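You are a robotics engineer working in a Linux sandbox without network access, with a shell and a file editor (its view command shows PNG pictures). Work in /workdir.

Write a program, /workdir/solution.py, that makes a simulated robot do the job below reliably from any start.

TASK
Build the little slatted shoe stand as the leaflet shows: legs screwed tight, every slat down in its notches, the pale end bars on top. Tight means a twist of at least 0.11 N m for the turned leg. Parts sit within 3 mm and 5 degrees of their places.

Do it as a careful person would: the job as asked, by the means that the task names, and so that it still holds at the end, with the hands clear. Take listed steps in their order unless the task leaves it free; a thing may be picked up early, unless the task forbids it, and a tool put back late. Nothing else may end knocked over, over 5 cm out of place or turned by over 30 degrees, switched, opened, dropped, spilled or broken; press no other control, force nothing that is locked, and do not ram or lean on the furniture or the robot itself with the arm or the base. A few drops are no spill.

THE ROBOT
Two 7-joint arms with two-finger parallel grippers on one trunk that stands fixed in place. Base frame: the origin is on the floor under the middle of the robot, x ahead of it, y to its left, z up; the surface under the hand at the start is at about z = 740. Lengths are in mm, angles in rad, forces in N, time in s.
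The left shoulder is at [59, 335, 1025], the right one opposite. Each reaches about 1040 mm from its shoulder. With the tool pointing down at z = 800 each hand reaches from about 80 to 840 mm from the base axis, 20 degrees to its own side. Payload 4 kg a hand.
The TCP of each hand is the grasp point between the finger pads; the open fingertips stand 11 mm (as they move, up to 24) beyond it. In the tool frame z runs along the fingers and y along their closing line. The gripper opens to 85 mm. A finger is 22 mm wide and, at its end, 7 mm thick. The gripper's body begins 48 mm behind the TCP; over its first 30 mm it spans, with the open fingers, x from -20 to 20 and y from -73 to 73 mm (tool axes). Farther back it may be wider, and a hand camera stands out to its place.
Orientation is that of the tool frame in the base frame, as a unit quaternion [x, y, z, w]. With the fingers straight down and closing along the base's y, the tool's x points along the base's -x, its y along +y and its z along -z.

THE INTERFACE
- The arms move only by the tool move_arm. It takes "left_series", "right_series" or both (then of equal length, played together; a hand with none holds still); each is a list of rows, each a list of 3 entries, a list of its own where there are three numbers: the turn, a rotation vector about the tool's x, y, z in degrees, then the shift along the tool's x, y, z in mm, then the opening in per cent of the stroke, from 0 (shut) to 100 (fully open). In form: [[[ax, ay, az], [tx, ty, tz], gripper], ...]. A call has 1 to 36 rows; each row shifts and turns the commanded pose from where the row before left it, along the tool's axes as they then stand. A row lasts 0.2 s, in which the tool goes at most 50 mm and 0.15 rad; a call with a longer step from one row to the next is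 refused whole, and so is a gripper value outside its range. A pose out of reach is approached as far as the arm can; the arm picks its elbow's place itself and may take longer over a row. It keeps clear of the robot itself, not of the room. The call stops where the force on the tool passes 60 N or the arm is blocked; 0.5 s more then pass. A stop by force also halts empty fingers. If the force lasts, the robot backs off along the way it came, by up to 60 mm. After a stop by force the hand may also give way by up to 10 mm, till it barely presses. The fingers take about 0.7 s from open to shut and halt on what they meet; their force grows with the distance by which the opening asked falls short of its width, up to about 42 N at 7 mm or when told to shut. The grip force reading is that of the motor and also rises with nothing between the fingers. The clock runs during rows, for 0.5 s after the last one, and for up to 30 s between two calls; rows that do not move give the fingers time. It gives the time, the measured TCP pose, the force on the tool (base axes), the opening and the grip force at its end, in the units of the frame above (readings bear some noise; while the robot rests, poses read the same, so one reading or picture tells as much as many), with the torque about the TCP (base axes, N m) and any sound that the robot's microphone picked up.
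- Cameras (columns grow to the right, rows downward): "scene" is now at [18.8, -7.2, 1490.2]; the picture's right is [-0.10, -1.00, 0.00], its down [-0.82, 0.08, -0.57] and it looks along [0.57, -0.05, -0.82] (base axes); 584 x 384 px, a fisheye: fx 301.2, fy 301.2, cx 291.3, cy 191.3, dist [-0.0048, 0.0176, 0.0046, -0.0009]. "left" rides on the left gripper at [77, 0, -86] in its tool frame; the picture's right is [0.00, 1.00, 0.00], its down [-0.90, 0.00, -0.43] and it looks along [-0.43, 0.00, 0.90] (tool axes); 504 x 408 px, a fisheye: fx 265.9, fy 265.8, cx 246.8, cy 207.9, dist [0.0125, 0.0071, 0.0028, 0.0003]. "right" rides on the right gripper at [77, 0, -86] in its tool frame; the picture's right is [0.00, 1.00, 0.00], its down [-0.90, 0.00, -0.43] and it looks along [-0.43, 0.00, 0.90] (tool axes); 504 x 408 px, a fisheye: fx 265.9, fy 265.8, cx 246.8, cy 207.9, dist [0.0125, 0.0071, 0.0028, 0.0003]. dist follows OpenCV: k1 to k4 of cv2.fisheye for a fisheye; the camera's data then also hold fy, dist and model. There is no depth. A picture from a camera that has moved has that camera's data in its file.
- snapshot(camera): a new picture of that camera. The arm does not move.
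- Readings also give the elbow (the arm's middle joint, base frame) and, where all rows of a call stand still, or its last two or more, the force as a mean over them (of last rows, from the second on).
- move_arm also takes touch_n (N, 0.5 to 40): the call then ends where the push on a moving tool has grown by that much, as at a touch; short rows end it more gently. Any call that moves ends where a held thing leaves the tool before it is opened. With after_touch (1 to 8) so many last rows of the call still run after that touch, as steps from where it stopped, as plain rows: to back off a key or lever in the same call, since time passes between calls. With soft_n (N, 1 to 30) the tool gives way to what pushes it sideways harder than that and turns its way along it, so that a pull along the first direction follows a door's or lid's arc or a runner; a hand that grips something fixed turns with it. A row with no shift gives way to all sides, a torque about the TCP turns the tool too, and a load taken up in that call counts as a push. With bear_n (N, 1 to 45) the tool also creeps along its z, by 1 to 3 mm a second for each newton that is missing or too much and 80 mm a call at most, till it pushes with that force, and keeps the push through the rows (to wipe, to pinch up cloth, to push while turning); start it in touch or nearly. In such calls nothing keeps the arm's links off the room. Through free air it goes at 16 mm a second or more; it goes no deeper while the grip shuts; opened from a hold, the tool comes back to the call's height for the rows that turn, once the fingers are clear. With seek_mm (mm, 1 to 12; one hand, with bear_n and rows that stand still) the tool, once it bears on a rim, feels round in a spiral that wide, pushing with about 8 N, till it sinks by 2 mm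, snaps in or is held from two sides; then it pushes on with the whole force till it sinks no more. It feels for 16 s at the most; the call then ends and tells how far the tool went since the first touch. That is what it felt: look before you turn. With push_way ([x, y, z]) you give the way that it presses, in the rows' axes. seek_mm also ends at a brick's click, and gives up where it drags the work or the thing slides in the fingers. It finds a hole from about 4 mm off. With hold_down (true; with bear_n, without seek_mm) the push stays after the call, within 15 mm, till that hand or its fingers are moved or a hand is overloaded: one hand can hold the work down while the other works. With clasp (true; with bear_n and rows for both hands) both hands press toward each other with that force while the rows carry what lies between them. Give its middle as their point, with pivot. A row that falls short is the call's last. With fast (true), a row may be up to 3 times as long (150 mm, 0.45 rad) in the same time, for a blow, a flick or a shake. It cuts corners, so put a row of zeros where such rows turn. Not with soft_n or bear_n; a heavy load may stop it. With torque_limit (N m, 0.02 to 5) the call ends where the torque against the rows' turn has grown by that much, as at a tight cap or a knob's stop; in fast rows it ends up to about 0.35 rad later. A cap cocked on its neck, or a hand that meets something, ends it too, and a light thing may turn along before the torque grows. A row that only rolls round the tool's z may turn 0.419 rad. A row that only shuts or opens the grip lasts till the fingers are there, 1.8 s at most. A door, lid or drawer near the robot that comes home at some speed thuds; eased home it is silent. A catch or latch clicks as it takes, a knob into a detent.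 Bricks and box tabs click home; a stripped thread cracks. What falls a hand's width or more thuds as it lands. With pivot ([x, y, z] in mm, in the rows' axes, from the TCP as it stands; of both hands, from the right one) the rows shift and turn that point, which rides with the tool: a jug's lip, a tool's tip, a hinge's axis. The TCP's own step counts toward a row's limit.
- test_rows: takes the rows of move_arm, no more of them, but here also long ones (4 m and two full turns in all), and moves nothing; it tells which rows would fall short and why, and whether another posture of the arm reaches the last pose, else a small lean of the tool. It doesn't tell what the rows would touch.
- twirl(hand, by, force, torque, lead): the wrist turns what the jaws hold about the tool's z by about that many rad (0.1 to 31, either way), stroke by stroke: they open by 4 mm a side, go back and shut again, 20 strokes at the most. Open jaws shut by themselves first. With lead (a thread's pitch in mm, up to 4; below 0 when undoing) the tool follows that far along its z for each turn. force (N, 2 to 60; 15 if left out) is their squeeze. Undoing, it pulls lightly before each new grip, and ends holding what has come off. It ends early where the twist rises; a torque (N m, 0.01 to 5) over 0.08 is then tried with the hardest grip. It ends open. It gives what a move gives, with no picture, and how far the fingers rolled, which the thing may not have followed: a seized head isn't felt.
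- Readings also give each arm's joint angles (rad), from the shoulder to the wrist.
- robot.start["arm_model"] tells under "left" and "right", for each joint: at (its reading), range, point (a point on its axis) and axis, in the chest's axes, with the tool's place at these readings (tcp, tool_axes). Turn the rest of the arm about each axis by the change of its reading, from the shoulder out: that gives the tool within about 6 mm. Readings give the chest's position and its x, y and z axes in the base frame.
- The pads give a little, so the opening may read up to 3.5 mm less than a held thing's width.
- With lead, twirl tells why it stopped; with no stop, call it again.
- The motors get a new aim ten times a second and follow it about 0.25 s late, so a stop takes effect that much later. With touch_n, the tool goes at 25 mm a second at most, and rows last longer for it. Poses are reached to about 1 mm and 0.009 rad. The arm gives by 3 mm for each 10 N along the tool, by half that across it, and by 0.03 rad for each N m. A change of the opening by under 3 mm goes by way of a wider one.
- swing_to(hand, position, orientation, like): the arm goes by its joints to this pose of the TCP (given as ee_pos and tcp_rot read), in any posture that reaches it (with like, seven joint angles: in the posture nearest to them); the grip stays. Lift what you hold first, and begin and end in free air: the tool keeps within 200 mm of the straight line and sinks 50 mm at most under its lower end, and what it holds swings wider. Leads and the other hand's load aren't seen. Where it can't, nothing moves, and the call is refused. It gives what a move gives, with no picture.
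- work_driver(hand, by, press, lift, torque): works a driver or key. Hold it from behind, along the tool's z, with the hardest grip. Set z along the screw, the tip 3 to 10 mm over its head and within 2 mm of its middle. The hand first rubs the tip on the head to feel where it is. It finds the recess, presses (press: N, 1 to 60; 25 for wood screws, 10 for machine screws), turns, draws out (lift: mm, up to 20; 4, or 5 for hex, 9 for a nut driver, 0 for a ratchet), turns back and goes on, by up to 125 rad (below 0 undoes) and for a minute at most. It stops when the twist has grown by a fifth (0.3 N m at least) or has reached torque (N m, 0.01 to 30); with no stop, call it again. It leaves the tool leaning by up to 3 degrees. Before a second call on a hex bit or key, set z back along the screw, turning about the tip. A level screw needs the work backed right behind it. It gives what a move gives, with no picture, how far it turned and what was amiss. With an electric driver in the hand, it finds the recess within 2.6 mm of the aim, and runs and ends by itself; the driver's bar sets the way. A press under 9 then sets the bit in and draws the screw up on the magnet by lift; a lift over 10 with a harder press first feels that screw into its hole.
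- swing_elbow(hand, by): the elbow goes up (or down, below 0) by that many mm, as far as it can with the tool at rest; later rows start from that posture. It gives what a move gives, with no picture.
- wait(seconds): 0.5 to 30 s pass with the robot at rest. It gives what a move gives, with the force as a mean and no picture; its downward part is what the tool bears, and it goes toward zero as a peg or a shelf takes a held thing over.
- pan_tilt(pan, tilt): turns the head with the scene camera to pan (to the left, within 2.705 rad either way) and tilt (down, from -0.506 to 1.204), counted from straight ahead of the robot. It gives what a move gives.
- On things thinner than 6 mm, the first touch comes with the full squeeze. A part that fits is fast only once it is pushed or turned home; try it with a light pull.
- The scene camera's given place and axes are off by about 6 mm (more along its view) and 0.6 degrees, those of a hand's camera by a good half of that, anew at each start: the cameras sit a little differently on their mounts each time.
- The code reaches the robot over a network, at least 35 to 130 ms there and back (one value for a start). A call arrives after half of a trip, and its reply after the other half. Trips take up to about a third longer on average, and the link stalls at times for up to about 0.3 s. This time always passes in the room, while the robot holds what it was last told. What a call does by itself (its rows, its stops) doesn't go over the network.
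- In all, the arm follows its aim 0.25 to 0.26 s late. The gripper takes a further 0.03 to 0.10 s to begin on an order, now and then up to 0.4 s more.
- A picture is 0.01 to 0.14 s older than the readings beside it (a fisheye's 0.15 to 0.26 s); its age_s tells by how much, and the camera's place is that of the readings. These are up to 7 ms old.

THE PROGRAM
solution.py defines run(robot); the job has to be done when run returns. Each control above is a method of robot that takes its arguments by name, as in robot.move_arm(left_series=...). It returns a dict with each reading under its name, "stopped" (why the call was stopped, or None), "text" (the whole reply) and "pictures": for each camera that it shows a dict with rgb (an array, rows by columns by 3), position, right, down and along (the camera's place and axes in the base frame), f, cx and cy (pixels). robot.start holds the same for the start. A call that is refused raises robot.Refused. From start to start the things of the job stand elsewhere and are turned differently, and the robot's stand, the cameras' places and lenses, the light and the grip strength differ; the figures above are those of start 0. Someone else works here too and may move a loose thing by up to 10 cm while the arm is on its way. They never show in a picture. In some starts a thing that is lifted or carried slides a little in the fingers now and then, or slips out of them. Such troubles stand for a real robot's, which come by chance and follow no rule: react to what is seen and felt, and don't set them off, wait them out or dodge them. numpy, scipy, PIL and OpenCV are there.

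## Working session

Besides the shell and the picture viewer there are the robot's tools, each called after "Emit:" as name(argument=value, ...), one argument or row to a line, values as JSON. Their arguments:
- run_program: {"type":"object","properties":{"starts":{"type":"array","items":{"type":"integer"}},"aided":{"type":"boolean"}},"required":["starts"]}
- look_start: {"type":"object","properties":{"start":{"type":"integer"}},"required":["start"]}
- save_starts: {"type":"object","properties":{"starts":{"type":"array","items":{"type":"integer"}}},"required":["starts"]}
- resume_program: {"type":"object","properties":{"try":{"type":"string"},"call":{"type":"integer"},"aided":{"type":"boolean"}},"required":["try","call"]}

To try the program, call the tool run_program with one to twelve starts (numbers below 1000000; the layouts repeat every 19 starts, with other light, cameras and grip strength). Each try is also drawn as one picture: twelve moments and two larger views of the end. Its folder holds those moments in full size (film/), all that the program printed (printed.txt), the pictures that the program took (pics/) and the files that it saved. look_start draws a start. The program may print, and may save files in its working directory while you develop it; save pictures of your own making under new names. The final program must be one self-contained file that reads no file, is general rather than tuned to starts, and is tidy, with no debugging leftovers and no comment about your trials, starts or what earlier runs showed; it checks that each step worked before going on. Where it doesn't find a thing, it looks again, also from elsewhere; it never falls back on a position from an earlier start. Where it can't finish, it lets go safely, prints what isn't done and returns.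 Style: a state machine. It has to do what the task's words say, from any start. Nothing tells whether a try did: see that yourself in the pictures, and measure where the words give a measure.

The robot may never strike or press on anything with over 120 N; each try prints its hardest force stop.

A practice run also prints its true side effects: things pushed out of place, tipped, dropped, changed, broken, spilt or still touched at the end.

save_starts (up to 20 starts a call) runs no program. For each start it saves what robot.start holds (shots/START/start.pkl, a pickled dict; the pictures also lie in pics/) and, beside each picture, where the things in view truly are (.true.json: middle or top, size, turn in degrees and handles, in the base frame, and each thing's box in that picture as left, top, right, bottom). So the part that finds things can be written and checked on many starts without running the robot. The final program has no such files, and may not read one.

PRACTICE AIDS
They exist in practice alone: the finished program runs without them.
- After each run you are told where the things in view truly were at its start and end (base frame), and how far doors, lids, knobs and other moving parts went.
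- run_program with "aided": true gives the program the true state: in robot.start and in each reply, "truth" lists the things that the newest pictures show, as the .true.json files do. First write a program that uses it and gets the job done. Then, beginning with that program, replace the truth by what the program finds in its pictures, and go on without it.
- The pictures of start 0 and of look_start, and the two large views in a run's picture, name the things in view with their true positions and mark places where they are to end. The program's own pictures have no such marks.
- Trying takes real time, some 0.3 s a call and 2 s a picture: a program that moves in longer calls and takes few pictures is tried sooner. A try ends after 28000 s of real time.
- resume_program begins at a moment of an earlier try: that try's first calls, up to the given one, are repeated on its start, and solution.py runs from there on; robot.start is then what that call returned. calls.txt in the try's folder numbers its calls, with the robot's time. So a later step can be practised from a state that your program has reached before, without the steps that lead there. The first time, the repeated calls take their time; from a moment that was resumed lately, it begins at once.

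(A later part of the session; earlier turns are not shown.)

View /workdir/view/s0.png

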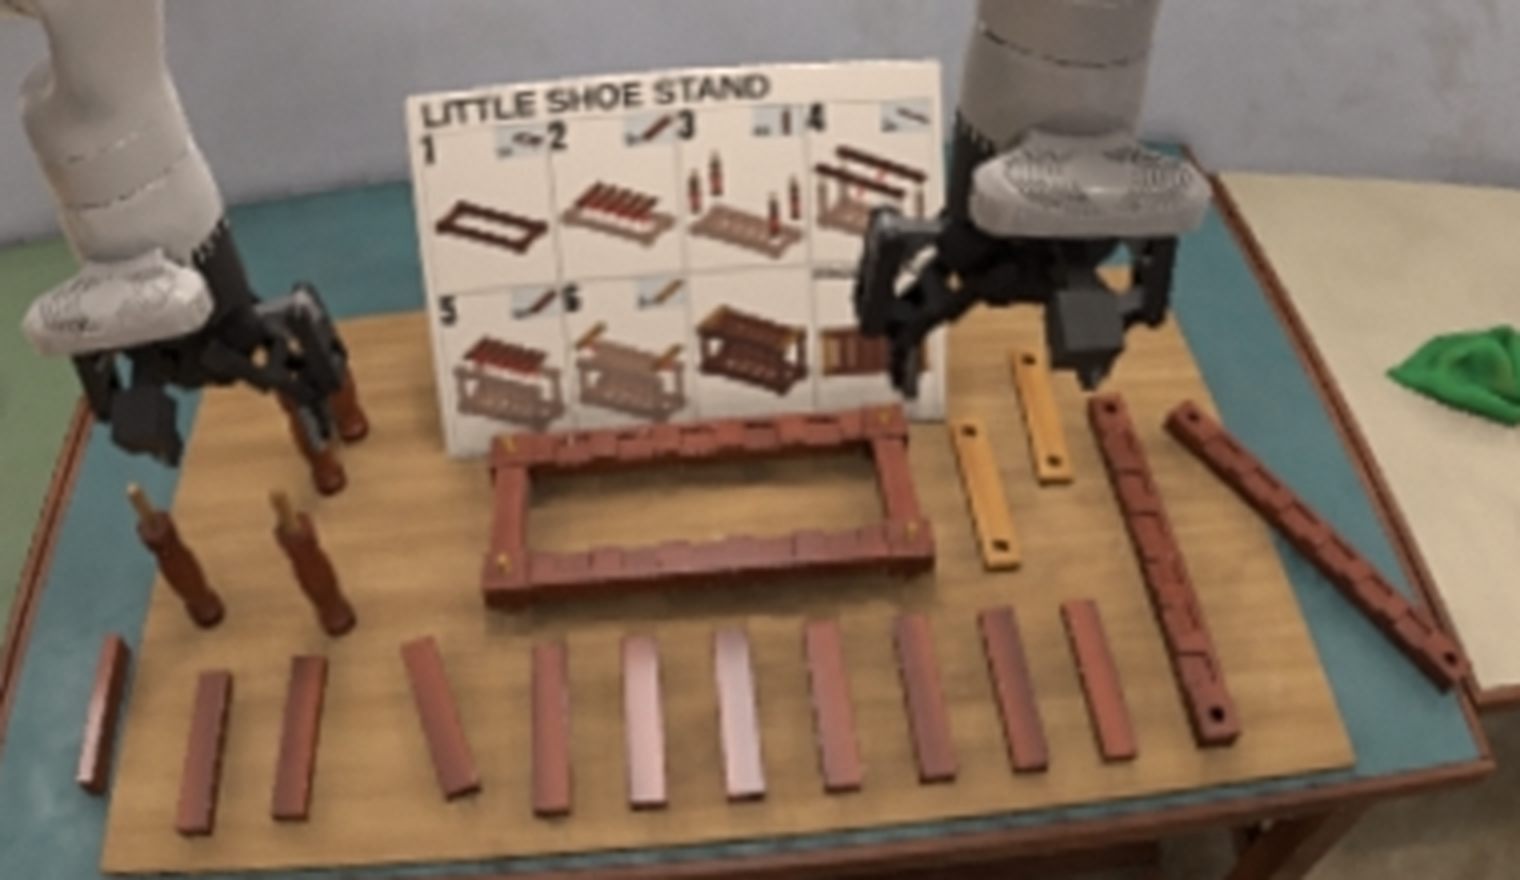

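View /workdir/view/scene_0.png

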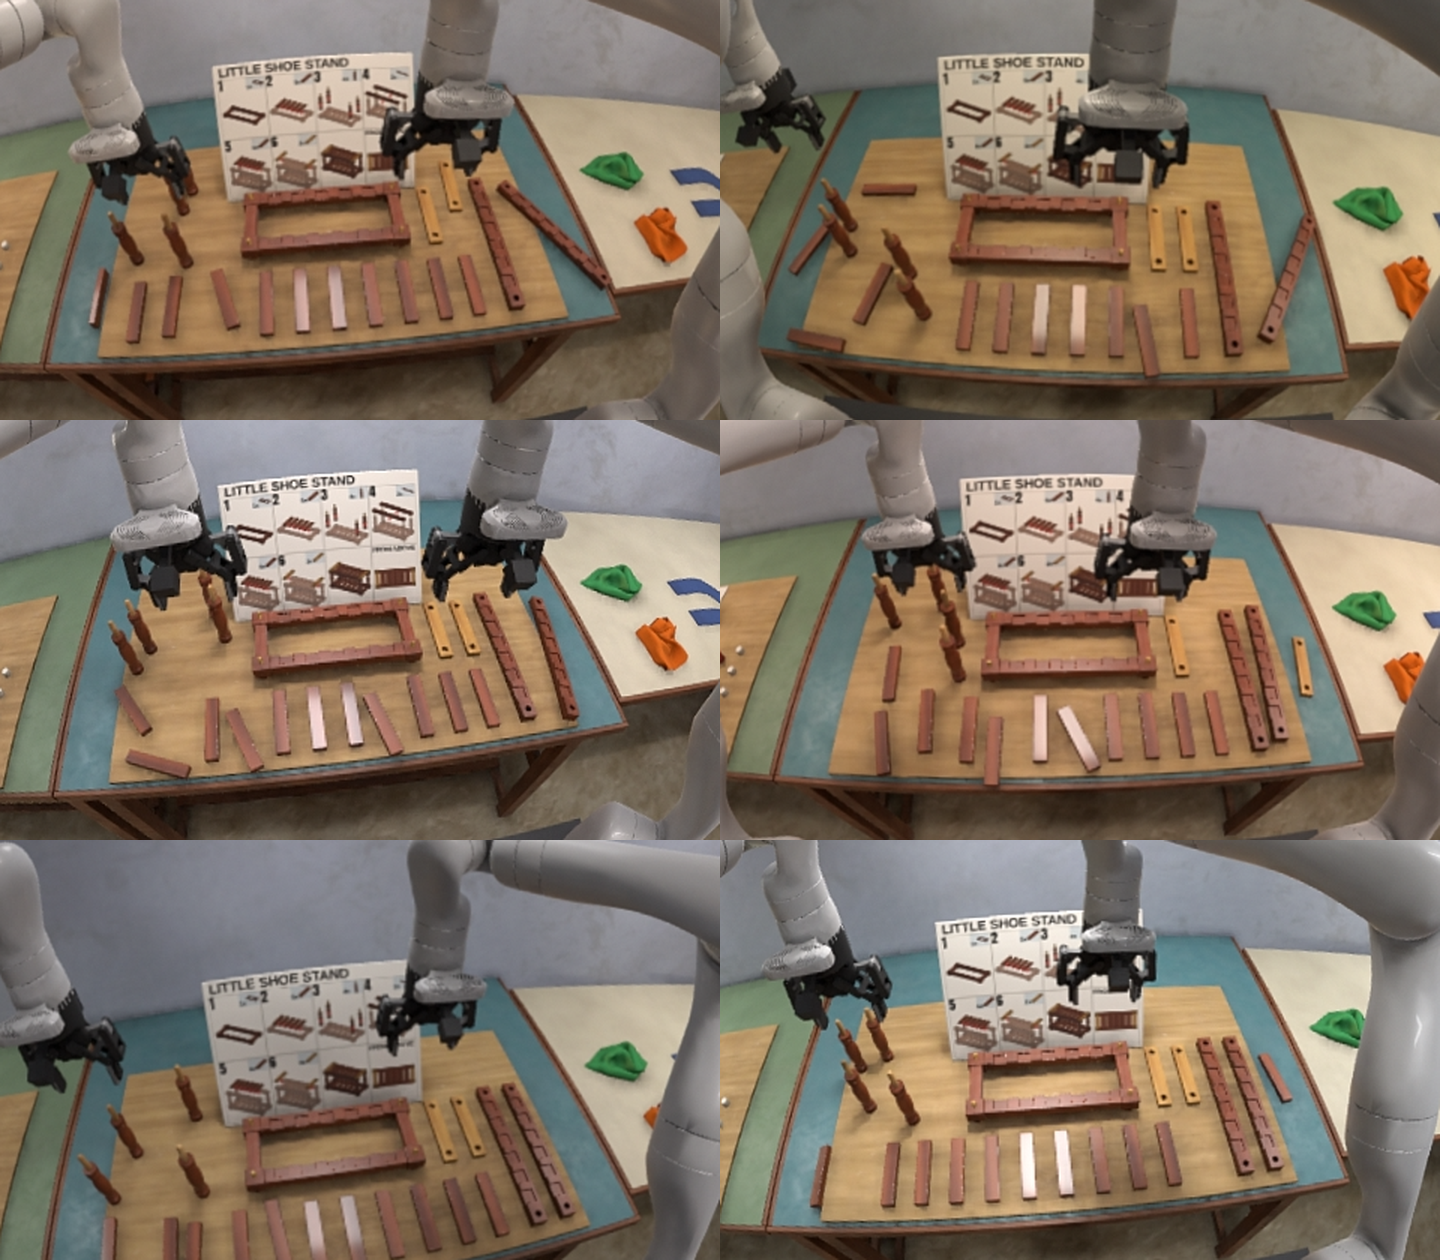

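View /workdir/view/scene_1.png

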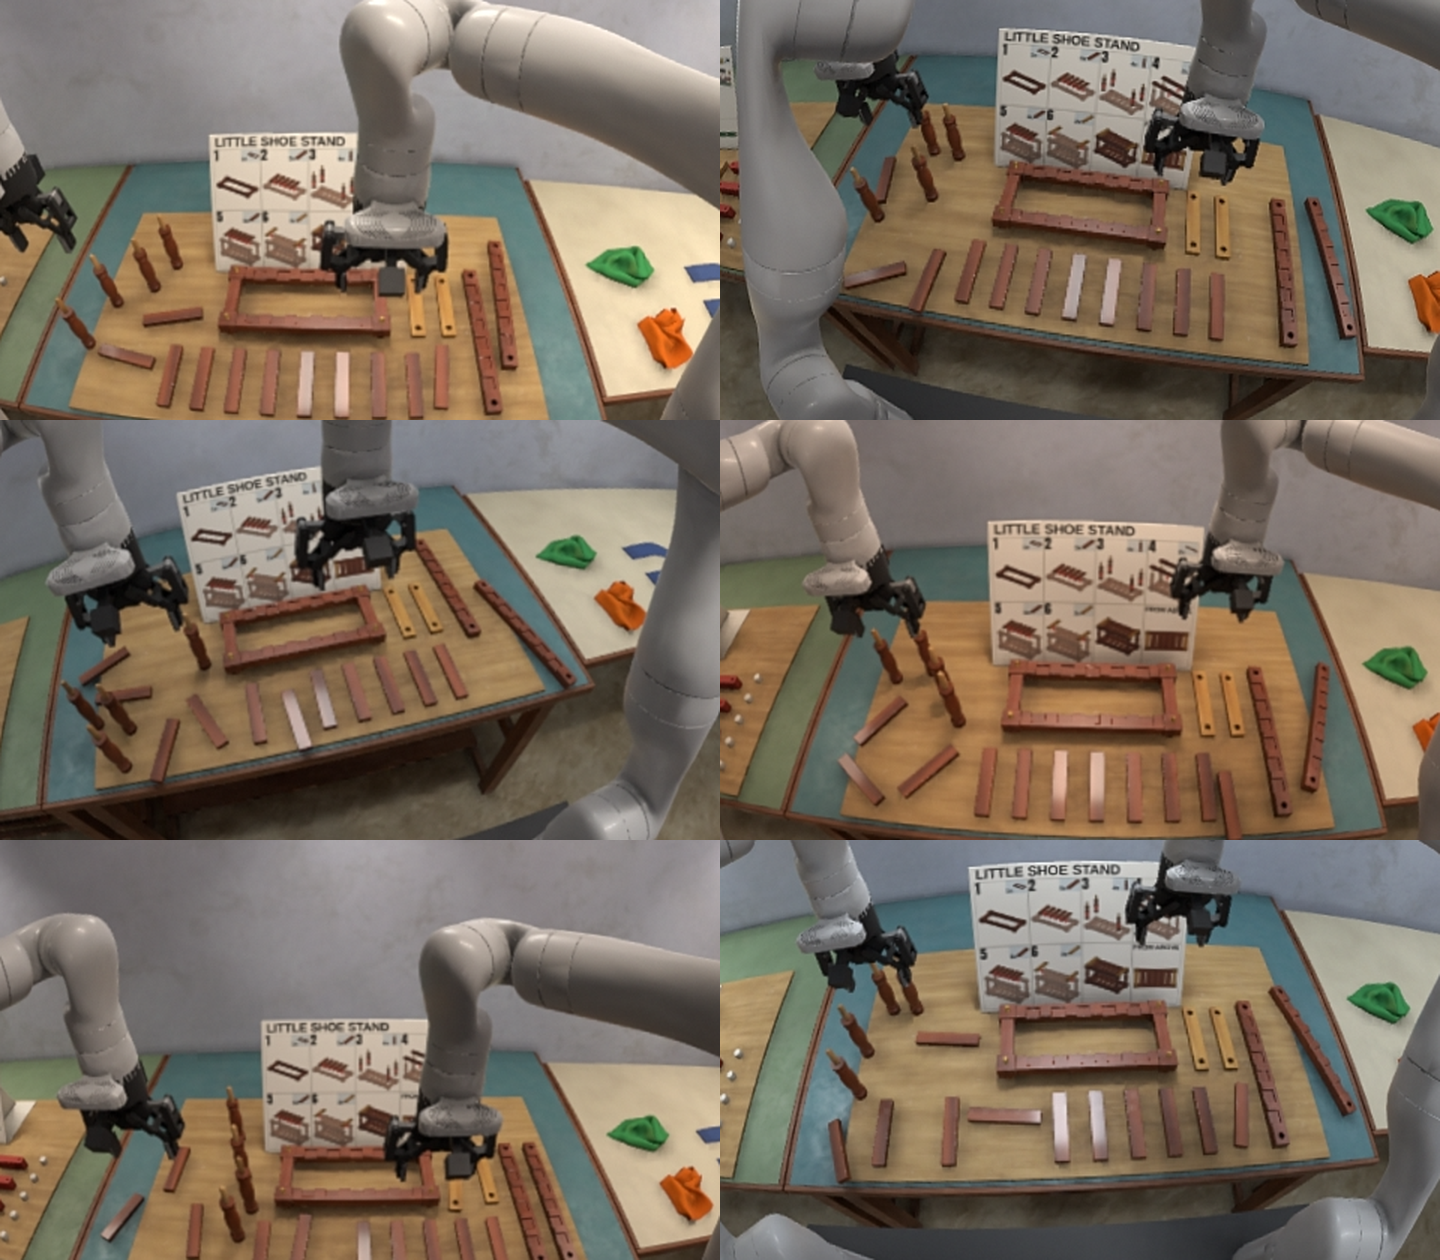

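View /workdir/view/scene_2.png

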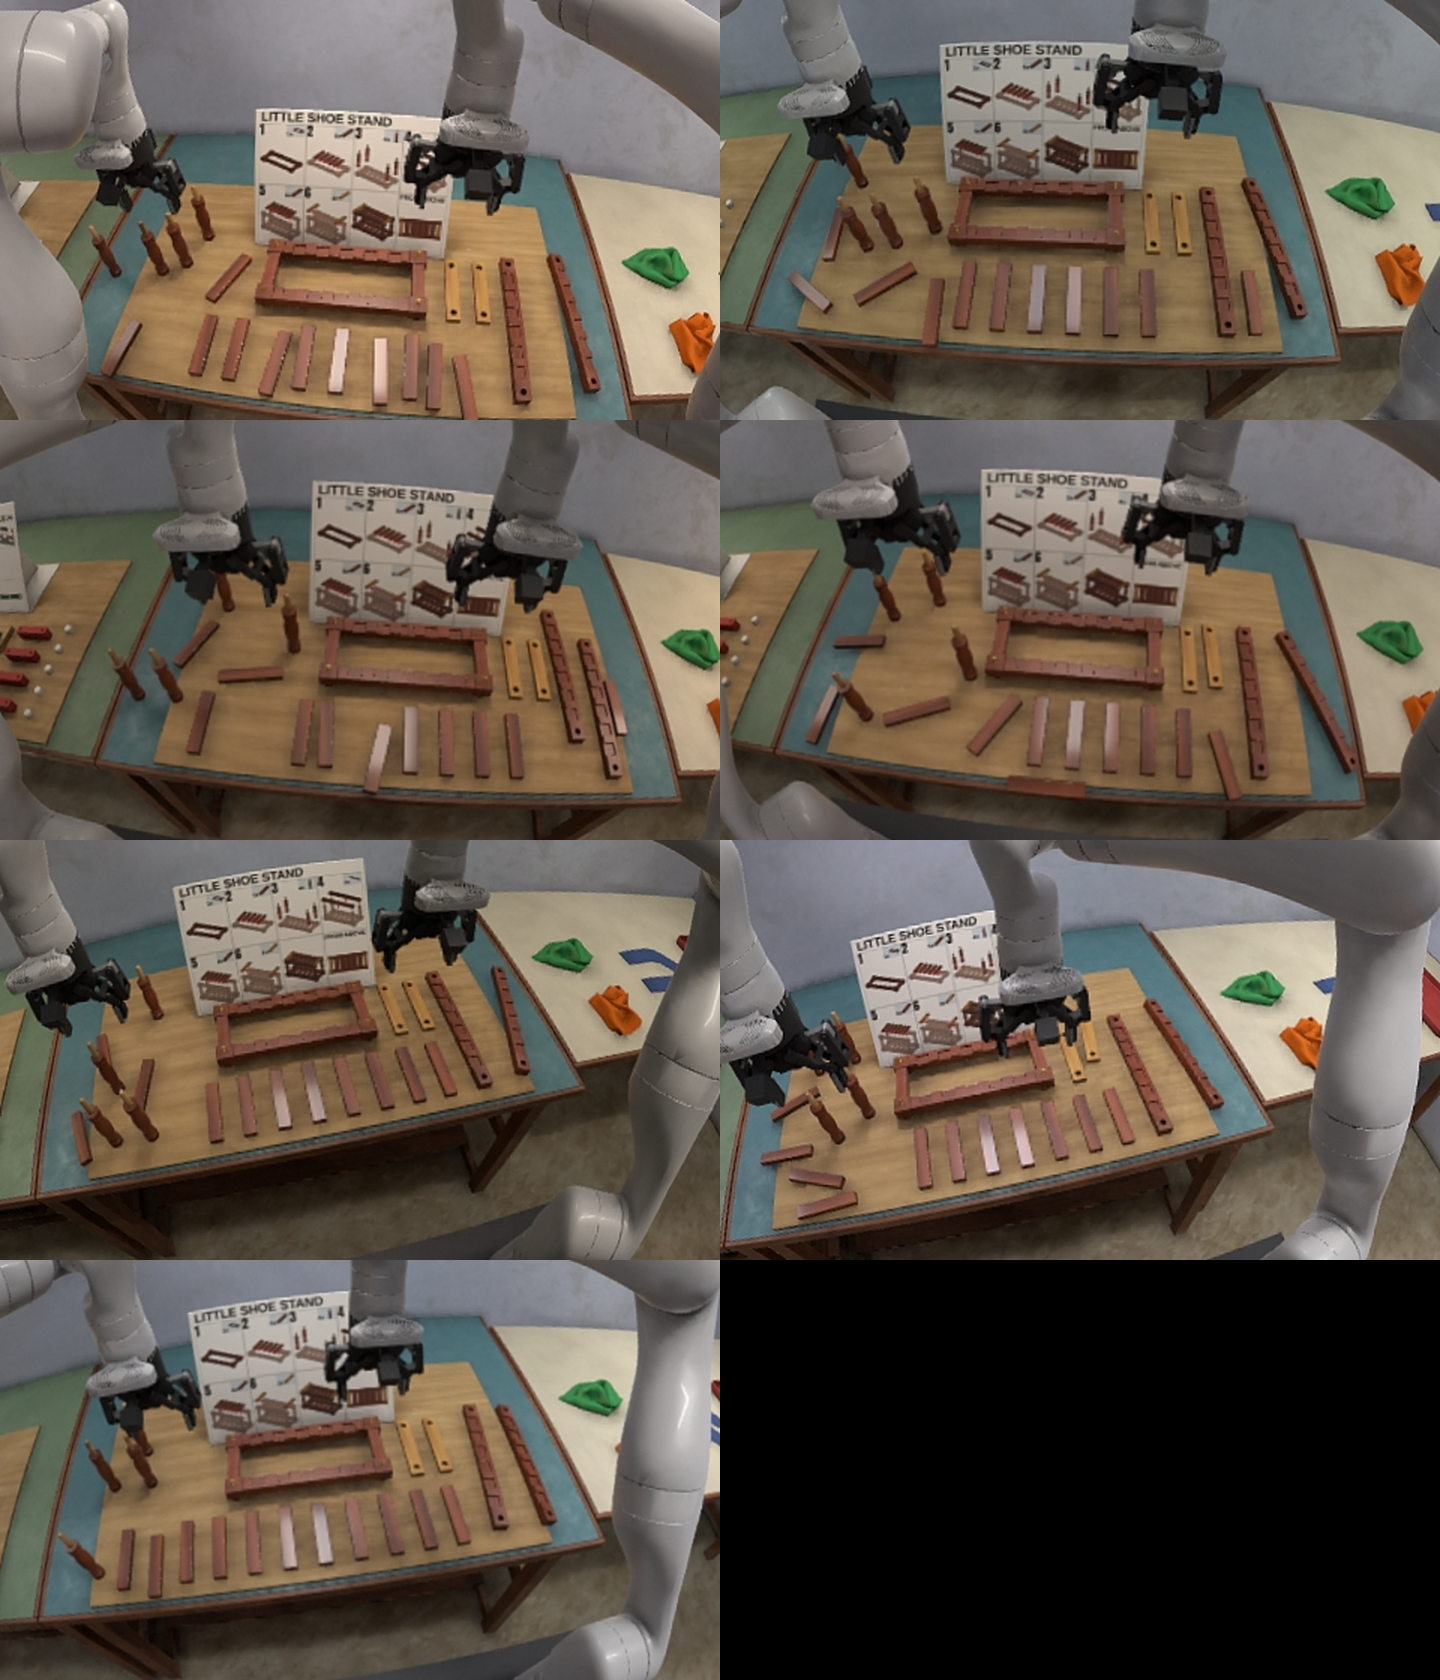

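```bash
cd /workdir; python3 -c "
import json
for i in range(19):
    seen={}
    for c in ['scene','left','right']:
        for t in json.load(open(f'shots/{i}/pics/000_{c}.true.json'))['things']:
            seen[(t['name'],tuple(t['centre']))]=t
    print('==',i, len(seen), {n:sum(1 for k in seen if k[0]==n) for n in set(k[0] for k in seen)})
    print('  '+'; '.join(f\"{t['name'][:4]} {int(t['centre'][0])},{int(t['centre'][1])},{int(t['centre'][2])} y{int(t['yaw'])}\"+(f\" T{t['tilt']}\" if t['tilt'] else '') for k,t in sorted(seen.items(),key=lambda kv:(kv[0][0],kv[0][1][1]))))
"
```

```text
== 0 16 {'turned leg': 1, 'slat': 11, 'notched rail': 2, 'pale end bar': 2}
  notc 546,-516,758 y31 T4; notc 541,-368,760 y0; pale 703,-310,755 y-4; pale 621,-242,755 y0; slat 438,-292,756 y-90; slat 438,-226,756 y-90; slat 438,-160,756 y-90; slat 438,-94,756 y-90; slat 438,-28,756 y-90; slat 438,38,756 y-90; slat 438,104,756 y-90; slat 455,186,756 y-73; slat 446,292,756 y88; slat 438,368,756 y-90; slat 478,466,753 y-89 T90; turn 567,388,828 y-150
== 1 16 {'turned leg': 1, 'slat': 11, 'notched rail': 2, 'pale end bar': 2}
  notc 446,-417,758 y-31 T4; notc 441,-269,760 y0; pale 521,-204,755 y0; pale 521,-142,755 y0; slat 338,-192,756 y-90; slat 303,-112,756 y-81; slat 338,-60,756 y-90; slat 338,6,756 y-90; slat 338,72,756 y-90; slat 338,138,756 y-90; slat 338,204,756 y-90; slat 371,402,756 y-103; slat 630,440,756 y179; slat 263,504,756 y-4; slat 473,599,747 y-113; turn 338,289,828 y12
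== 2 16 {'turned leg': 1, 'slat': 11, 'notched rail': 2, 'pale end bar': 2}
  notc 524,-538,759 y-10 T11; notc 541,-418,760 y0; pale 621,-354,755 y0; pale 621,-292,755 y0; slat 438,-342,756 y-90; slat 438,-276,756 y-90; slat 438,-210,756 y-90; slat 410,-132,756 y103; slat 438,-78,756 y-90; slat 438,-12,756 y-90; slat 438,54,756 y-90; slat 409,125,756 y110; slat 438,186,756 y-90; slat 374,293,756 y161; slat 500,359,756 y-55; turn 605,364,828 y27
== 3 16 {'turned leg': 1, 'slat': 11, 'notched rail': 2, 'pale end bar': 2}
  notc 507,-428,760 y-4; notc 491,-369,760 y0; pale 520,-530,746 y-11; pale 571,-242,755 y0; slat 388,-292,756 y-90; slat 388,-226,756 y-90; slat 388,-160,756 y-90; slat 388,-94,756 y-90; slat 366,-30,756 y-67; slat 388,38,756 y-90; slat 344,121,756 y89; slat 388,170,756 y-90; slat 407,255,756 y-85; slat 360,338,756 y-77; slat 517,346,756 y94; turn 652,367,828 y178
== 4 16 {'turned leg': 1, 'slat': 11, 'notched rail': 2, 'pale end bar': 2}
  notc 441,-484,760 y0; notc 441,-419,760 y0; pale 521,-354,755 y0; pale 521,-292,755 y0; slat 338,-342,756 y-90; slat 338,-276,756 y-90; slat 338,-210,756 y-90; slat 338,-144,756 y-90; slat 338,-78,756 y-90; slat 338,-12,756 y-90; slat 351,53,756 y-84; slat 338,120,756 y-90; slat 324,209,756 y86; slat 338,252,756 y-90; slat 349,379,756 y92; turn 458,191,828 y86
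== 5 16 {'turned leg': 1, 'slat': 11, 'notched rail': 2, 'pale end bar': 2}
  notc 491,-434,760 y0; notc 491,-369,760 y0; pale 571,-304,755 y0; pale 571,-242,755 y0; slat 550,-520,747 y96; slat 388,-226,756 y-90; slat 388,-160,756 y-90; slat 388,-94,756 y-90; slat 388,-28,756 y-90; slat 388,38,756 y-90; slat 388,104,756 y-90; slat 388,170,756 y-90; slat 388,236,756 y-90; slat 388,302,756 y-90; slat 392,461,751 y-90 T24; turn 511,268,828 y-19
== 6 16 {'turned leg': 1, 'slat': 11, 'notched rail': 2, 'pale end bar': 2}
  notc 583,-332,760 y-5; notc 491,-269,760 y0; pale 571,-204,755 y0; pale 571,-142,755 y0; slat 405,-179,756 y-96; slat 388,-126,756 y-90; slat 388,-60,756 y-90; slat 388,6,756 y-90; slat 388,72,756 y-90; slat 388,138,756 y-90; slat 388,204,756 y-90; slat 388,270,756 y-90; slat 388,336,756 y-90; slat 524,364,756 y-167; slat 421,444,756 y-9; turn 557,511,828 y-107
== 7 16 {'turned leg': 1, 'slat': 11, 'notched rail': 2, 'pale end bar': 2}
  notc 524,-453,751 y-172; notc 491,-334,760 y0; pale 571,-204,755 y0; pale 571,-142,755 y0; slat 388,-192,756 y-90; slat 388,-126,756 y-90; slat 388,-60,756 y-90; slat 388,6,756 y-90; slat 388,72,756 y-90; slat 388,138,756 y-90; slat 388,204,756 y-90; slat 388,270,756 y-90; slat 354,348,756 y86; slat 344,461,756 y25; slat 583,537,756 y-78; turn 484,513,828 y-104
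== 8 16 {'turned leg': 1, 'slat': 11, 'notched rail': 2, 'pale end bar': 2}
  notc 550,-552,758 y15 T7; notc 730,-426,760 y2; pale 671,-354,755 y0; pale 671,-292,755 y0; slat 488,-342,756 y-90; slat 488,-276,756 y-90; slat 488,-210,756 y-90; slat 488,-144,756 y-90; slat 488,-78,756 y-90; slat 455,-19,756 y95; slat 488,54,756 y-90; slat 493,152,756 y114; slat 448,240,756 y72; slat 597,334,756 y175; slat 692,388,756 y-152; turn 514,316,828 y179
== 9 16 {'turned leg': 1, 'slat': 11, 'notched rail': 2, 'pale end bar': 2}
  notc 476,-494,759 y158 T6; notc 441,-369,760 y0; pale 521,-304,755 y0; pale 521,-242,755 y0; slat 300,-266,756 y-88; slat 338,-226,756 y-90; slat 338,-160,756 y-90; slat 338,-94,756 y-90; slat 338,-28,756 y-90; slat 338,38,756 y-90; slat 338,104,756 y-90; slat 338,170,756 y-90; slat 350,282,756 y48; slat 452,409,756 y-126; slat 321,418,756 y-38; turn 464,243,828 y-175
== 10 16 {'turned leg': 1, 'slat': 11, 'notched rail': 2, 'pale end bar': 2}
  notc 591,-434,760 y0; notc 591,-369,760 y0; pale 671,-304,755 y0; pale 655,-232,755 y170; slat 488,-292,756 y-90; slat 488,-226,756 y-90; slat 488,-160,756 y-90; slat 488,-94,756 y-90; slat 488,-28,756 y-90; slat 506,94,756 y-96; slat 488,170,756 y-90; slat 526,313,756 y-82; slat 415,353,756 y13; slat 693,396,756 y87; slat 553,494,747 y-112; turn 521,221,828 y128
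== 11 16 {'turned leg': 1, 'slat': 11, 'notched rail': 2, 'pale end bar': 2}
  notc 495,-564,757 y-164 T6; notc 441,-419,760 y0; pale 521,-354,755 y0; pale 521,-292,755 y0; slat 345,-352,756 y-103; slat 338,-276,756 y-90; slat 338,-210,756 y-90; slat 338,-144,756 y-90; slat 338,-78,756 y-90; slat 338,-12,756 y-90; slat 363,88,756 y175; slat 338,186,756 y-90; slat 538,208,756 y-6; slat 338,318,756 y-90; slat 304,408,754 y112 T12; turn 630,341,828 y-173
== 12 16 {'turned leg': 1, 'slat': 11, 'notched rail': 2, 'pale end bar': 2}
  notc 518,-407,756 y-174 T9; notc 491,-269,760 y0; pale 571,-204,755 y0; pale 571,-142,755 y0; slat 349,-161,756 y98; slat 372,-104,756 y89; slat 388,-60,756 y-90; slat 374,-5,756 y-87; slat 388,72,756 y-90; slat 388,138,756 y-90; slat 369,188,756 y84; slat 388,270,756 y-90; slat 553,327,756 y66; slat 388,336,756 y-90; slat 350,510,756 y-100; turn 545,617,819 y-25
== 13 16 {'turned leg': 1, 'slat': 11, 'notched rail': 2, 'pale end bar': 2}
  notc 529,-400,757 y9 T9; notc 491,-269,760 y0; pale 571,-204,755 y0; pale 571,-142,755 y0; slat 394,-328,756 y89; slat 388,-126,756 y-90; slat 388,-60,756 y-90; slat 388,6,756 y-90; slat 388,72,756 y-90; slat 388,138,756 y-90; slat 388,204,756 y-90; slat 350,258,756 y93; slat 400,368,756 y37; slat 513,522,756 y96; slat 372,536,756 y-30; turn 498,370,828 y-5
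== 14 16 {'turned leg': 1, 'slat': 11, 'notched rail': 2, 'pale end bar': 2}
  notc 491,-484,760 y0; notc 567,-407,760 y2; pale 571,-354,755 y0; pale 571,-292,755 y0; slat 487,-525,756 y90; slat 388,-276,756 y-90; slat 388,-210,756 y-90; slat 388,-144,756 y-90; slat 388,-78,756 y-90; slat 347,-20,756 y-99; slat 389,76,756 y-86; slat 388,120,756 y-90; slat 504,242,756 y-171; slat 388,318,756 y-90; slat 575,380,756 y-114; turn 442,387,828 y-91
== 15 16 {'turned leg': 1, 'slat': 11, 'notched rail': 2, 'pale end bar': 2}
  notc 451,-473,757 y-158 T4; notc 441,-319,760 y0; pale 535,-243,755 y2; pale 521,-192,755 y0; slat 298,-252,756 y-76; slat 338,-176,756 y-90; slat 338,-110,756 y-90; slat 338,-44,756 y-90; slat 338,22,756 y-90; slat 237,62,752 y180 T31; slat 338,88,756 y-90; slat 342,168,756 y60; slat 352,325,756 y-157; slat 502,506,755 y-179 T7; slat 326,533,747 y-96; turn 579,443,828 y-79
== 16 16 {'turned leg': 1, 'slat': 11, 'notched rail': 2, 'pale end bar': 2}
  notc 598,-559,757 y164 T6; notc 591,-418,760 y0; pale 671,-354,755 y0; pale 671,-292,755 y0; slat 488,-342,756 y-90; slat 488,-276,756 y-90; slat 488,-210,756 y-90; slat 488,-144,756 y-90; slat 488,-78,756 y-90; slat 488,-12,756 y-90; slat 488,54,756 y-90; slat 488,120,756 y-90; slat 586,271,756 y-100; slat 694,373,756 y104; slat 492,417,753 y-72 T11; turn 466,252,828 y-7
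== 17 16 {'turned leg': 1, 'slat': 11, 'notched rail': 2, 'pale end bar': 2}
  notc 622,-438,759 y-175 T16; notc 591,-318,760 y0; pale 717,-246,755 y-8; pale 671,-192,755 y0; slat 488,-242,756 y-90; slat 488,-176,756 y-90; slat 488,-110,756 y-90; slat 488,-44,756 y-90; slat 488,22,756 y-90; slat 488,88,756 y-90; slat 488,154,756 y-90; slat 424,363,756 y-175; slat 490,390,756 y-19; slat 702,465,756 y-158; slat 564,471,756 y-1; turn 805,311,828 y175
== 18 16 {'turned leg': 1, 'slat': 11, 'notched rail': 2, 'pale end bar': 2}
  notc 551,-493,757 y-3 T17; notc 556,-394,760 y-7; pale 621,-304,755 y0; pale 621,-242,755 y0; slat 438,-292,756 y-90; slat 438,-226,756 y-90; slat 438,-160,756 y-90; slat 438,-94,756 y-90; slat 438,-28,756 y-90; slat 438,38,756 y-90; slat 438,104,756 y-90; slat 438,170,756 y-90; slat 438,236,756 y-90; slat 415,300,756 y90; slat 438,368,756 y-90; turn 719,349,828 y-80
```

```bash
mkdir -p /workdir/dev; cd /workdir; cat > dev/base.py <<'EOF'
import numpy as np, cv2, pickle, time
from scipy.spatial.transform import Rotation as Rot

def down_rot(yaw, lean=0.0):
    """tool pointing down; yaw 0: closing along base y. lean: about tool y"""
    R0=np.array([[-1,0,0],[0,1,0],[0,0,-1.]])
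    return Rot.from_euler('z',yaw).as_matrix()@R0@Rot.from_euler('y',lean).as_matrix()

class Arm:
    def __init__(s,bot,name):
        s.bot=bot; s.name=name; s.grip=100
    @property
    def pos(s): return np.array(s.bot.last[s.name+'_ee_pos'],float)
    @property
    def rot(s): return Rot.from_quat(s.bot.last[s.name+'_tcp_rot']).as_matrix()
    @property
    def force(s): return np.array(s.bot.last[s.name+'_ft_force'],float)
    @property
    def width(s): return s.bot.last[s.name+'_width']
    def rows(s,way,step=45,turn=0.14):
        p,R=s.pos,s.rot; rows=[]
        for w in way:
            p1=np.array(w[0],float); R1=w[1] if w[1] is not None else R
            g=w[2] if len(w)>2 and w[2] is not None else s.grip
            s.grip=g
            rv=Rot.from_matrix(R.T@R1).as_rotvec()
            n=max(1,int(np.ceil(np.linalg.norm(p1-p)/step)),int(np.ceil(np.linalg.norm(rv)/turn)))
            d=(p1-p)/n
            for i in range(n):
                rows.append([list(np.degrees(rv/n)),list(R.T@d),g])
                R=R@Rot.from_rotvec(rv/n).as_matrix()
            p=p1
        return rows
    def go(s,*way,step=45,turn=0.14,**kw):
        rows=s.rows(way,step,turn)
        for i in range(0,len(rows),36):
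            r=s.bot.call('move_arm',**{s.name+'_series':rows[i:i+36]},**kw)
            if r['stopped']: break
        return r
class Bot:
    def __init__(s,robot):
        s.robot=robot; s.last=dict(robot.start); s.L=Arm(s,'left'); s.R=Arm(s,'right'); s.n=0
    def call(s,name,**kw):
        r=getattr(s.robot,name)(**kw)
        s.last.update({k:v for k,v in r.items()})
        return r
    def snap(s,cam):
        return s.call('snapshot',camera=cam)['pictures'][cam]
EOF
cat > dev/e1.py <<'EOF'
def run(robot):
    b=Bot(robot); L,R=b.L,b.R
    r=L.go(([480,350,1100],down_rot(0)))
    print(r['text']); print(r.keys(), r['pictures'].keys())
    r=R.go(([560,0,1050],down_rot(0,-0.6)))
    print(r['text'])
    r=b.call('snapshot',camera='right'); print(r['text'], r.keys())
    r=R.go(([650,60,950],down_rot(0,-0.7)))
    print(r['text']); b.snap('right')
    r=R.go(([650,-100,950],down_rot(0,-0.7)))
    b.snap('right')
    r=R.go(([600,-30,950],down_rot(0,0)))
    b.snap('right')
    r=R.go(([620,-30,870],down_rot(0,0)))
    b.snap('right')
    r=R.go(([620,-130,870],down_rot(0,0)))
    b.snap('right')
    r=R.go(([580,-330,850],down_rot(0,0)))
    b.snap('right')
    r=L.go(([520,330,960],down_rot(0)))
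    b.snap('left')
    b.snap('scene')
EOF
cat dev/base.py dev/e1.py > solution.py
```

```text
(no output)
```

Emit:
run_program(
  starts=[0],
  aided=true,
)

```text
start 0: the program ran to its end; ended at 15 s after 18 calls; force stops 0; side effects: none; picture: runs/002_start0/film.png
truly, at the start (base frame, mm): notched rail middle [541.0, -368.0, 760.0], turned 0.0 degrees; pale end bar middle [621.0, -242.0, 755.0], turned 0.0 degrees; notched rail middle [546.0, -516.0, 758.0], turned 31.0 degrees; pale end bar middle [703.0, -310.0, 755.0], turned -4.0 degrees; slat middle [438.0, 368.0, 756.0], turned -90.0 degrees; slat middle [446.0, 292.0, 756.0], turned 88.0 degrees; slat middle [478.0, 466.0, 753.0], turned -89.0 degrees; slat middle [455.0, 186.0, 756.0], turned -73.0 degrees; slat middle [438.0, 104.0, 756.0], turned -90.0 degrees; slat middle [438.0, 38.0, 756.0], turned -90.0 degrees; slat middle [438.0, -28.0, 756.0], turned -90.0 degrees; slat middle [438.0, -94.0, 756.0], turned -90.0 degrees; slat middle [438.0, -160.0, 756.0], turned -90.0 degrees; slat middle [438.0, -226.0, 756.0], turned -90.0 degrees; slat middle [438.0, -292.0, 756.0], turned -90.0 degrees; turned leg middle [567.0, 388.0, 828.0], turned -150.0 degrees
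truly, at the end (base frame, mm): notched rail middle [541.0, -368.0, 760.0], turned 0.0 degrees; pale end bar middle [621.0, -242.0, 755.0], turned 0.0 degrees; notched rail middle [546.0, -516.0, 758.0], turned 31.0 degrees; pale end bar middle [703.0, -310.0, 755.0], turned -4.0 degrees; slat middle [438.0, 368.0, 756.0], turned -90.0 degrees; slat middle [446.0, 292.0, 756.0], turned 88.0 degrees; slat middle [478.0, 466.0, 753.0], turned -89.0 degrees; slat middle [455.0, 186.0, 756.0], turned -73.0 degrees; slat middle [438.0, 104.0, 756.0], turned -90.0 degrees; slat middle [438.0, 38.0, 756.0], turned -90.0 degrees; slat middle [438.0, -28.0, 756.0], turned -90.0 degrees; slat middle [438.0, -94.0, 756.0], turned -90.0 degrees; slat middle [438.0, -160.0, 756.0], turned -90.0 degrees; slat middle [438.0, -226.0, 756.0], turned -90.0 degrees; slat middle [438.0, -292.0, 756.0], turned -90.0 degrees; turned leg middle [567.0, 388.0, 828.0], turned -150.0 degrees
t_torque: [0.01, -0.03, 0.01]
right_width: 85.0
right_gripper_force: 0.0
right_joint angles: [-0.122, 0.311, -0.759, 1.449, 0.213, 1.468, 2.506]
right_elbow: [183.1, -351.7, 1427.9]
left joints allow a turn about the tool's z of: [0.698, -6.283]
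chest position: [-0.0, -0.1, 1025.0]
chest axes: [[1.0, 0.0001, 0.0], [-0.0001, 1.0, 0.0], [0.0, 0.0, 1.0]]
head pan, tilt: [-0.096, 0.965]
dict_keys(['stopped', 'text', 'time', 'left_ee_pos', 'left_tcp_rot', 'left_ft_force', 'left_torque', 'left_width', 'left_gripper_force', 'left_joint angles', 'left_elbow', 'right_ee_pos', 'right_tcp_rot', 'right_ft_force', 'right_torque', 'right_width', 'right_gripper_force', 'right_joint angles', 'right_elbow', "left joints allow a turn about the tool's z of", 'chest position', 'chest axes', 'head pan, tilt', 'truth', 'pictures']) dict_keys([])
time: 3.1
left_ee_pos: [482.6, 349.7, 1100.8]
left_tcp_rot: [0.001, 1.0, 0.001, -0.002]
left_ft_force: [-0.2, 0.2, 1.1]
left_torque: [0.01, 0.01, -0.03]
left_width: 85.2
left_gripper_force: 0.1
left_joint angles: [-0.476, 0.323, -0.62, 1.356, 0.188, 1.524, 3.016]
left_elbow: [173.6, 395.9, 1427.1]
right_ee_pos: [559.8, -2.5, 1050.6]
right_tcp_rot: [0.003, 0.956, -0.004, 0.293]
right_ft_force: [0.4, 0.7, 0.0]
right_torque: [0.02, 0.02, 0.02]
right_width: 85.0
right_gripper_force: 0.0
right_joint angles: [0.422, 0.473, -0.567, 1.484, 0.862, 1.018, 1.857]
right_elbow: [237.5, -257.8, 1402.5]
right joints allow a turn about the tool's z of: [6.283, -1.222]
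chest position: [-0.0, -0.2, 1025.0]
chest axes: [[1.0, 0.0, 0.0], [0.0, 1.0, 0.0001], [0.0, -0.0001, 1.0]]
head pan, tilt: [-0.096, 0.965]
taken dict_keys(['stopped', 'text', 'taken', 'truth', 'pictures'])
time: 4.7
left_ee_pos: [482.5, 349.7, 1100.8]
left_tcp_rot: [0.001, 1.0, 0.001, -0.001]
left_ft_force: [-0.2, -1.1, -0.4]
left_torque: [-0.01, 0.0, 0.01]
left_width: 85.2
left_gripper_force: 0.2
left_joint angles: [-0.476, 0.323, -0.62, 1.356, 0.188, 1.524, 3.014]
left_elbow: [173.6, 395.9, 1427.1]
right_ee_pos: [651.3, 62.1, 951.4]
right_tcp_rot: [-0.001, 0.938, 0.005, 0.346]
right_ft_force: [0.7, 0.6, -0.4]
right_torque: [-0.02, 0.04, -0.05]
right_width: 85.0
right_gripper_force: 0.0
right_joint angles: [0.56, 0.761, -0.407, 1.354, 1.131, 0.843, 1.646]
right_elbow: [307.5, -180.4, 1331.0]
right joints allow a turn about the tool's z of: [6.109, -1.396]
chest position: [-0.0, -0.1, 1025.0]
chest axes: [[1.0, 0.0, 0.0], [0.0, 1.0, 0.0], [0.0, 0.0, 1.0]]
head pan, tilt: [-0.096, 0.965]
```

```bash
cd /workdir; ls -R runs/002_start0 | head -80; cat runs/002_start0/calls.txt | cut -c1-200; head -30 runs/002_start0/printed.txt
```

```text
runs/002_start0:
calls.txt
film
film.png
pics
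printed.txt
solution.py

runs/002_start0/film:
00_0s.png
01_0s.png
02_6s.png
03_6s.png
04_6s.png
05_13s.png
06_13s.png
07_14s.png
08_14s.png
09_14s.png
10_15s.png
11_15s.png

runs/002_start0/pics:
000_left.json
000_left.png
000_right.json
000_right.png
000_scene.json
000_scene.png
003_right.json
003_right.png
005_right.json
005_right.png
008_right.json
008_right.png
010_right.json
010_right.png
012_right.json
012_right.png
014_right.json
014_right.png
017_right.json
017_right.png
019_left.json
019_left.png
020_scene.json
020_scene.png
1 1.5 s move_arm
2 3.1 s move_arm
3 3.2 s snapshot
4 4.7 s move_arm
5 4.8 s snapshot
6 6.2 s move_arm
7 6.4 s snapshot
8 8.3 s move_arm
9 8.4 s snapshot
10 9.6 s move_arm
11 9.7 s snapshot
12 10.9 s move_arm
13 11.1 s snapshot
14 12.7 s move_arm
15 12.8 s snapshot
16 14.2 s move_arm
17 14.3 s snapshot
18 14.5 s snapshot
time: 1.5
left_ee_pos: [482.2, 350.5, 1101.0]
left_tcp_rot: [0.0, 1.0, 0.0, -0.001]
left_ft_force: [0.8, -0.2, 0.2]
left_torque: [0.0, 0.01, -0.01]
left_width: 85.2
left_gripper_force: 0.1
left_joint angles: [-0.48, 0.323, -0.62, 1.356, 0.187, 1.524, 3.018]
left_elbow: [171.6, 395.5, 1422.4]
right_ee_pos: [430.4, -161.0, 1086.1]
right_tcp_rot: [-0.001, 1.0, 0.0, 0.0]
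right_ft_force: [-0.7, 0.3, 1.1]
right_torque: [0.01, -0.03, 0.01]
right_width: 85.0
right_gripper_force: 0.0
right_joint angles: [-0.122, 0.311, -0.759, 1.449, 0.213, 1.468, 2.506]
right_elbow: [183.1, -351.7, 1427.9]
left joints allow a turn about the tool's z of: [0.698, -6.283]
chest position: [-0.0, -0.1, 1025.0]
chest axes: [[1.0, 0.0001, 0.0], [-0.0001, 1.0, 0.0], [0.0, 0.0, 1.0]]
head pan, tilt: [-0.096, 0.965]
dict_keys(['stopped', 'text', 'time', 'left_ee_pos', 'left_tcp_rot', 'left_ft_force', 'left_torque', 'left_width', 'left_gripper_force', 'left_joint angles', 'left_elbow', 'right_ee_pos', 'right_tcp_rot', 'right_ft_force', 'right_torque', 'right_width', 'right_gripper_force', 'right_joint angles', 'right_elbow', "left joints allow a turn about the tool's z of", 'chest position', 'chest axes', 'head pan, tilt', 'truth', 'pictures']) dict_keys([])
time: 3.1
left_ee_pos: [482.6, 349.7, 1100.8]
left_tcp_rot: [0.001, 1.0, 0.001, -0.002]
left_ft_force: [-0.2, 0.2, 1.1]
left_torque: [0.01, 0.01, -0.03]
left_width: 85.2
left_gripper_force: 0.1
left_joint angles: [-0.476, 0.323, -0.62, 1.356, 0.188, 1.524, 3.016]
```

View /workdir/runs/002_start0/film.png

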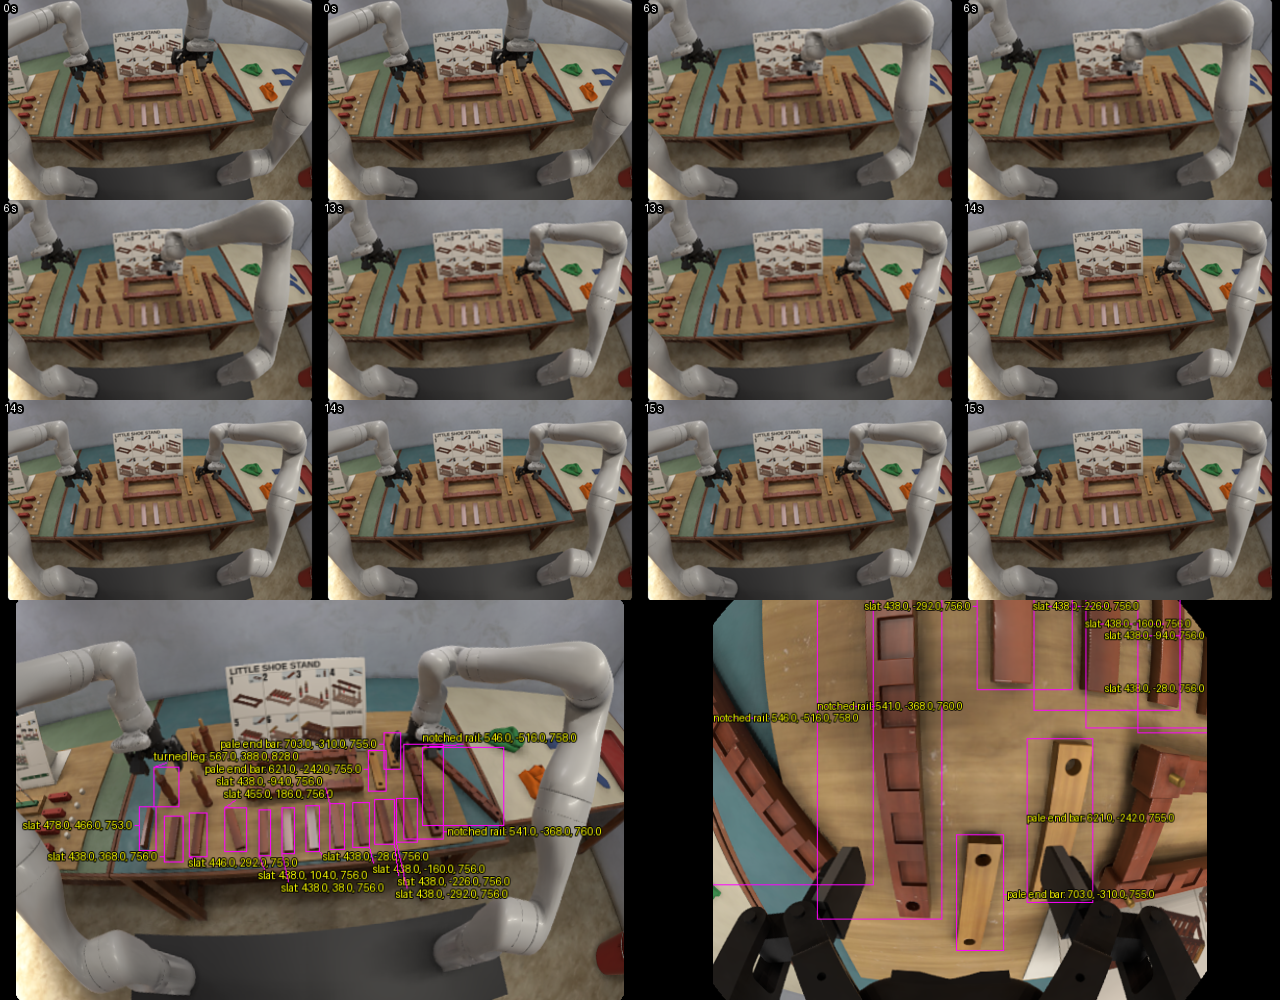

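```bash
cd /workdir; cat > dev/mont.py <<'EOF'
import sys
from PIL import Image, ImageDraw
def mont(out, files, scale=1.5, cols=2, crop=None, rot=0):
    ims=[]
    for f in files:
        im=Image.open(f).convert('RGB')
        if crop: im=im.crop(crop)
        if rot: im=im.rotate(rot)
        im=im.resize((int(im.width*scale),int(im.height*scale)),Image.LANCZOS)
        ImageDraw.Draw(im).text((4,4),f.split('/')[-1],fill=(255,255,0))
        ims.append(im)
    w=max(i.width for i in ims); h=max(i.height for i in ims)
    W=Image.new('RGB',(w*min(cols,len(ims)),h*((len(ims)+cols-1)//cols)))
    for j,im in enumerate(ims): W.paste(im,((j%cols)*w,(j//cols)*h))
    W.save(out)
if __name__=='__main__':
    import argparse
    a=argparse.ArgumentParser(); a.add_argument('files',nargs='+'); a.add_argument('-s',type=float,default=1.5); a.add_argument('-c',type=int,default=2); a.add_argument('-o',default='/workdir/view/m.png'); a.add_argument('--crop'); a.add_argument('-r',type=int,default=0)
    a=a.parse_args(); mont(a.o,a.files,a.s,a.c,tuple(map(int,a.crop.split(','))) if a.crop else None,a.r)
EOF
P=runs/002_start0/pics; python3 dev/mont.py $P/005_right.png $P/008_right.png -r 180 -s 1.6 -o view/m1.png;  python3 dev/mont.py $P/012_right.png $P/014_right.png $P/017_right.png $P/019_left.png -s 1.6 -o view/m2.png
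```

```text
(no output)
```

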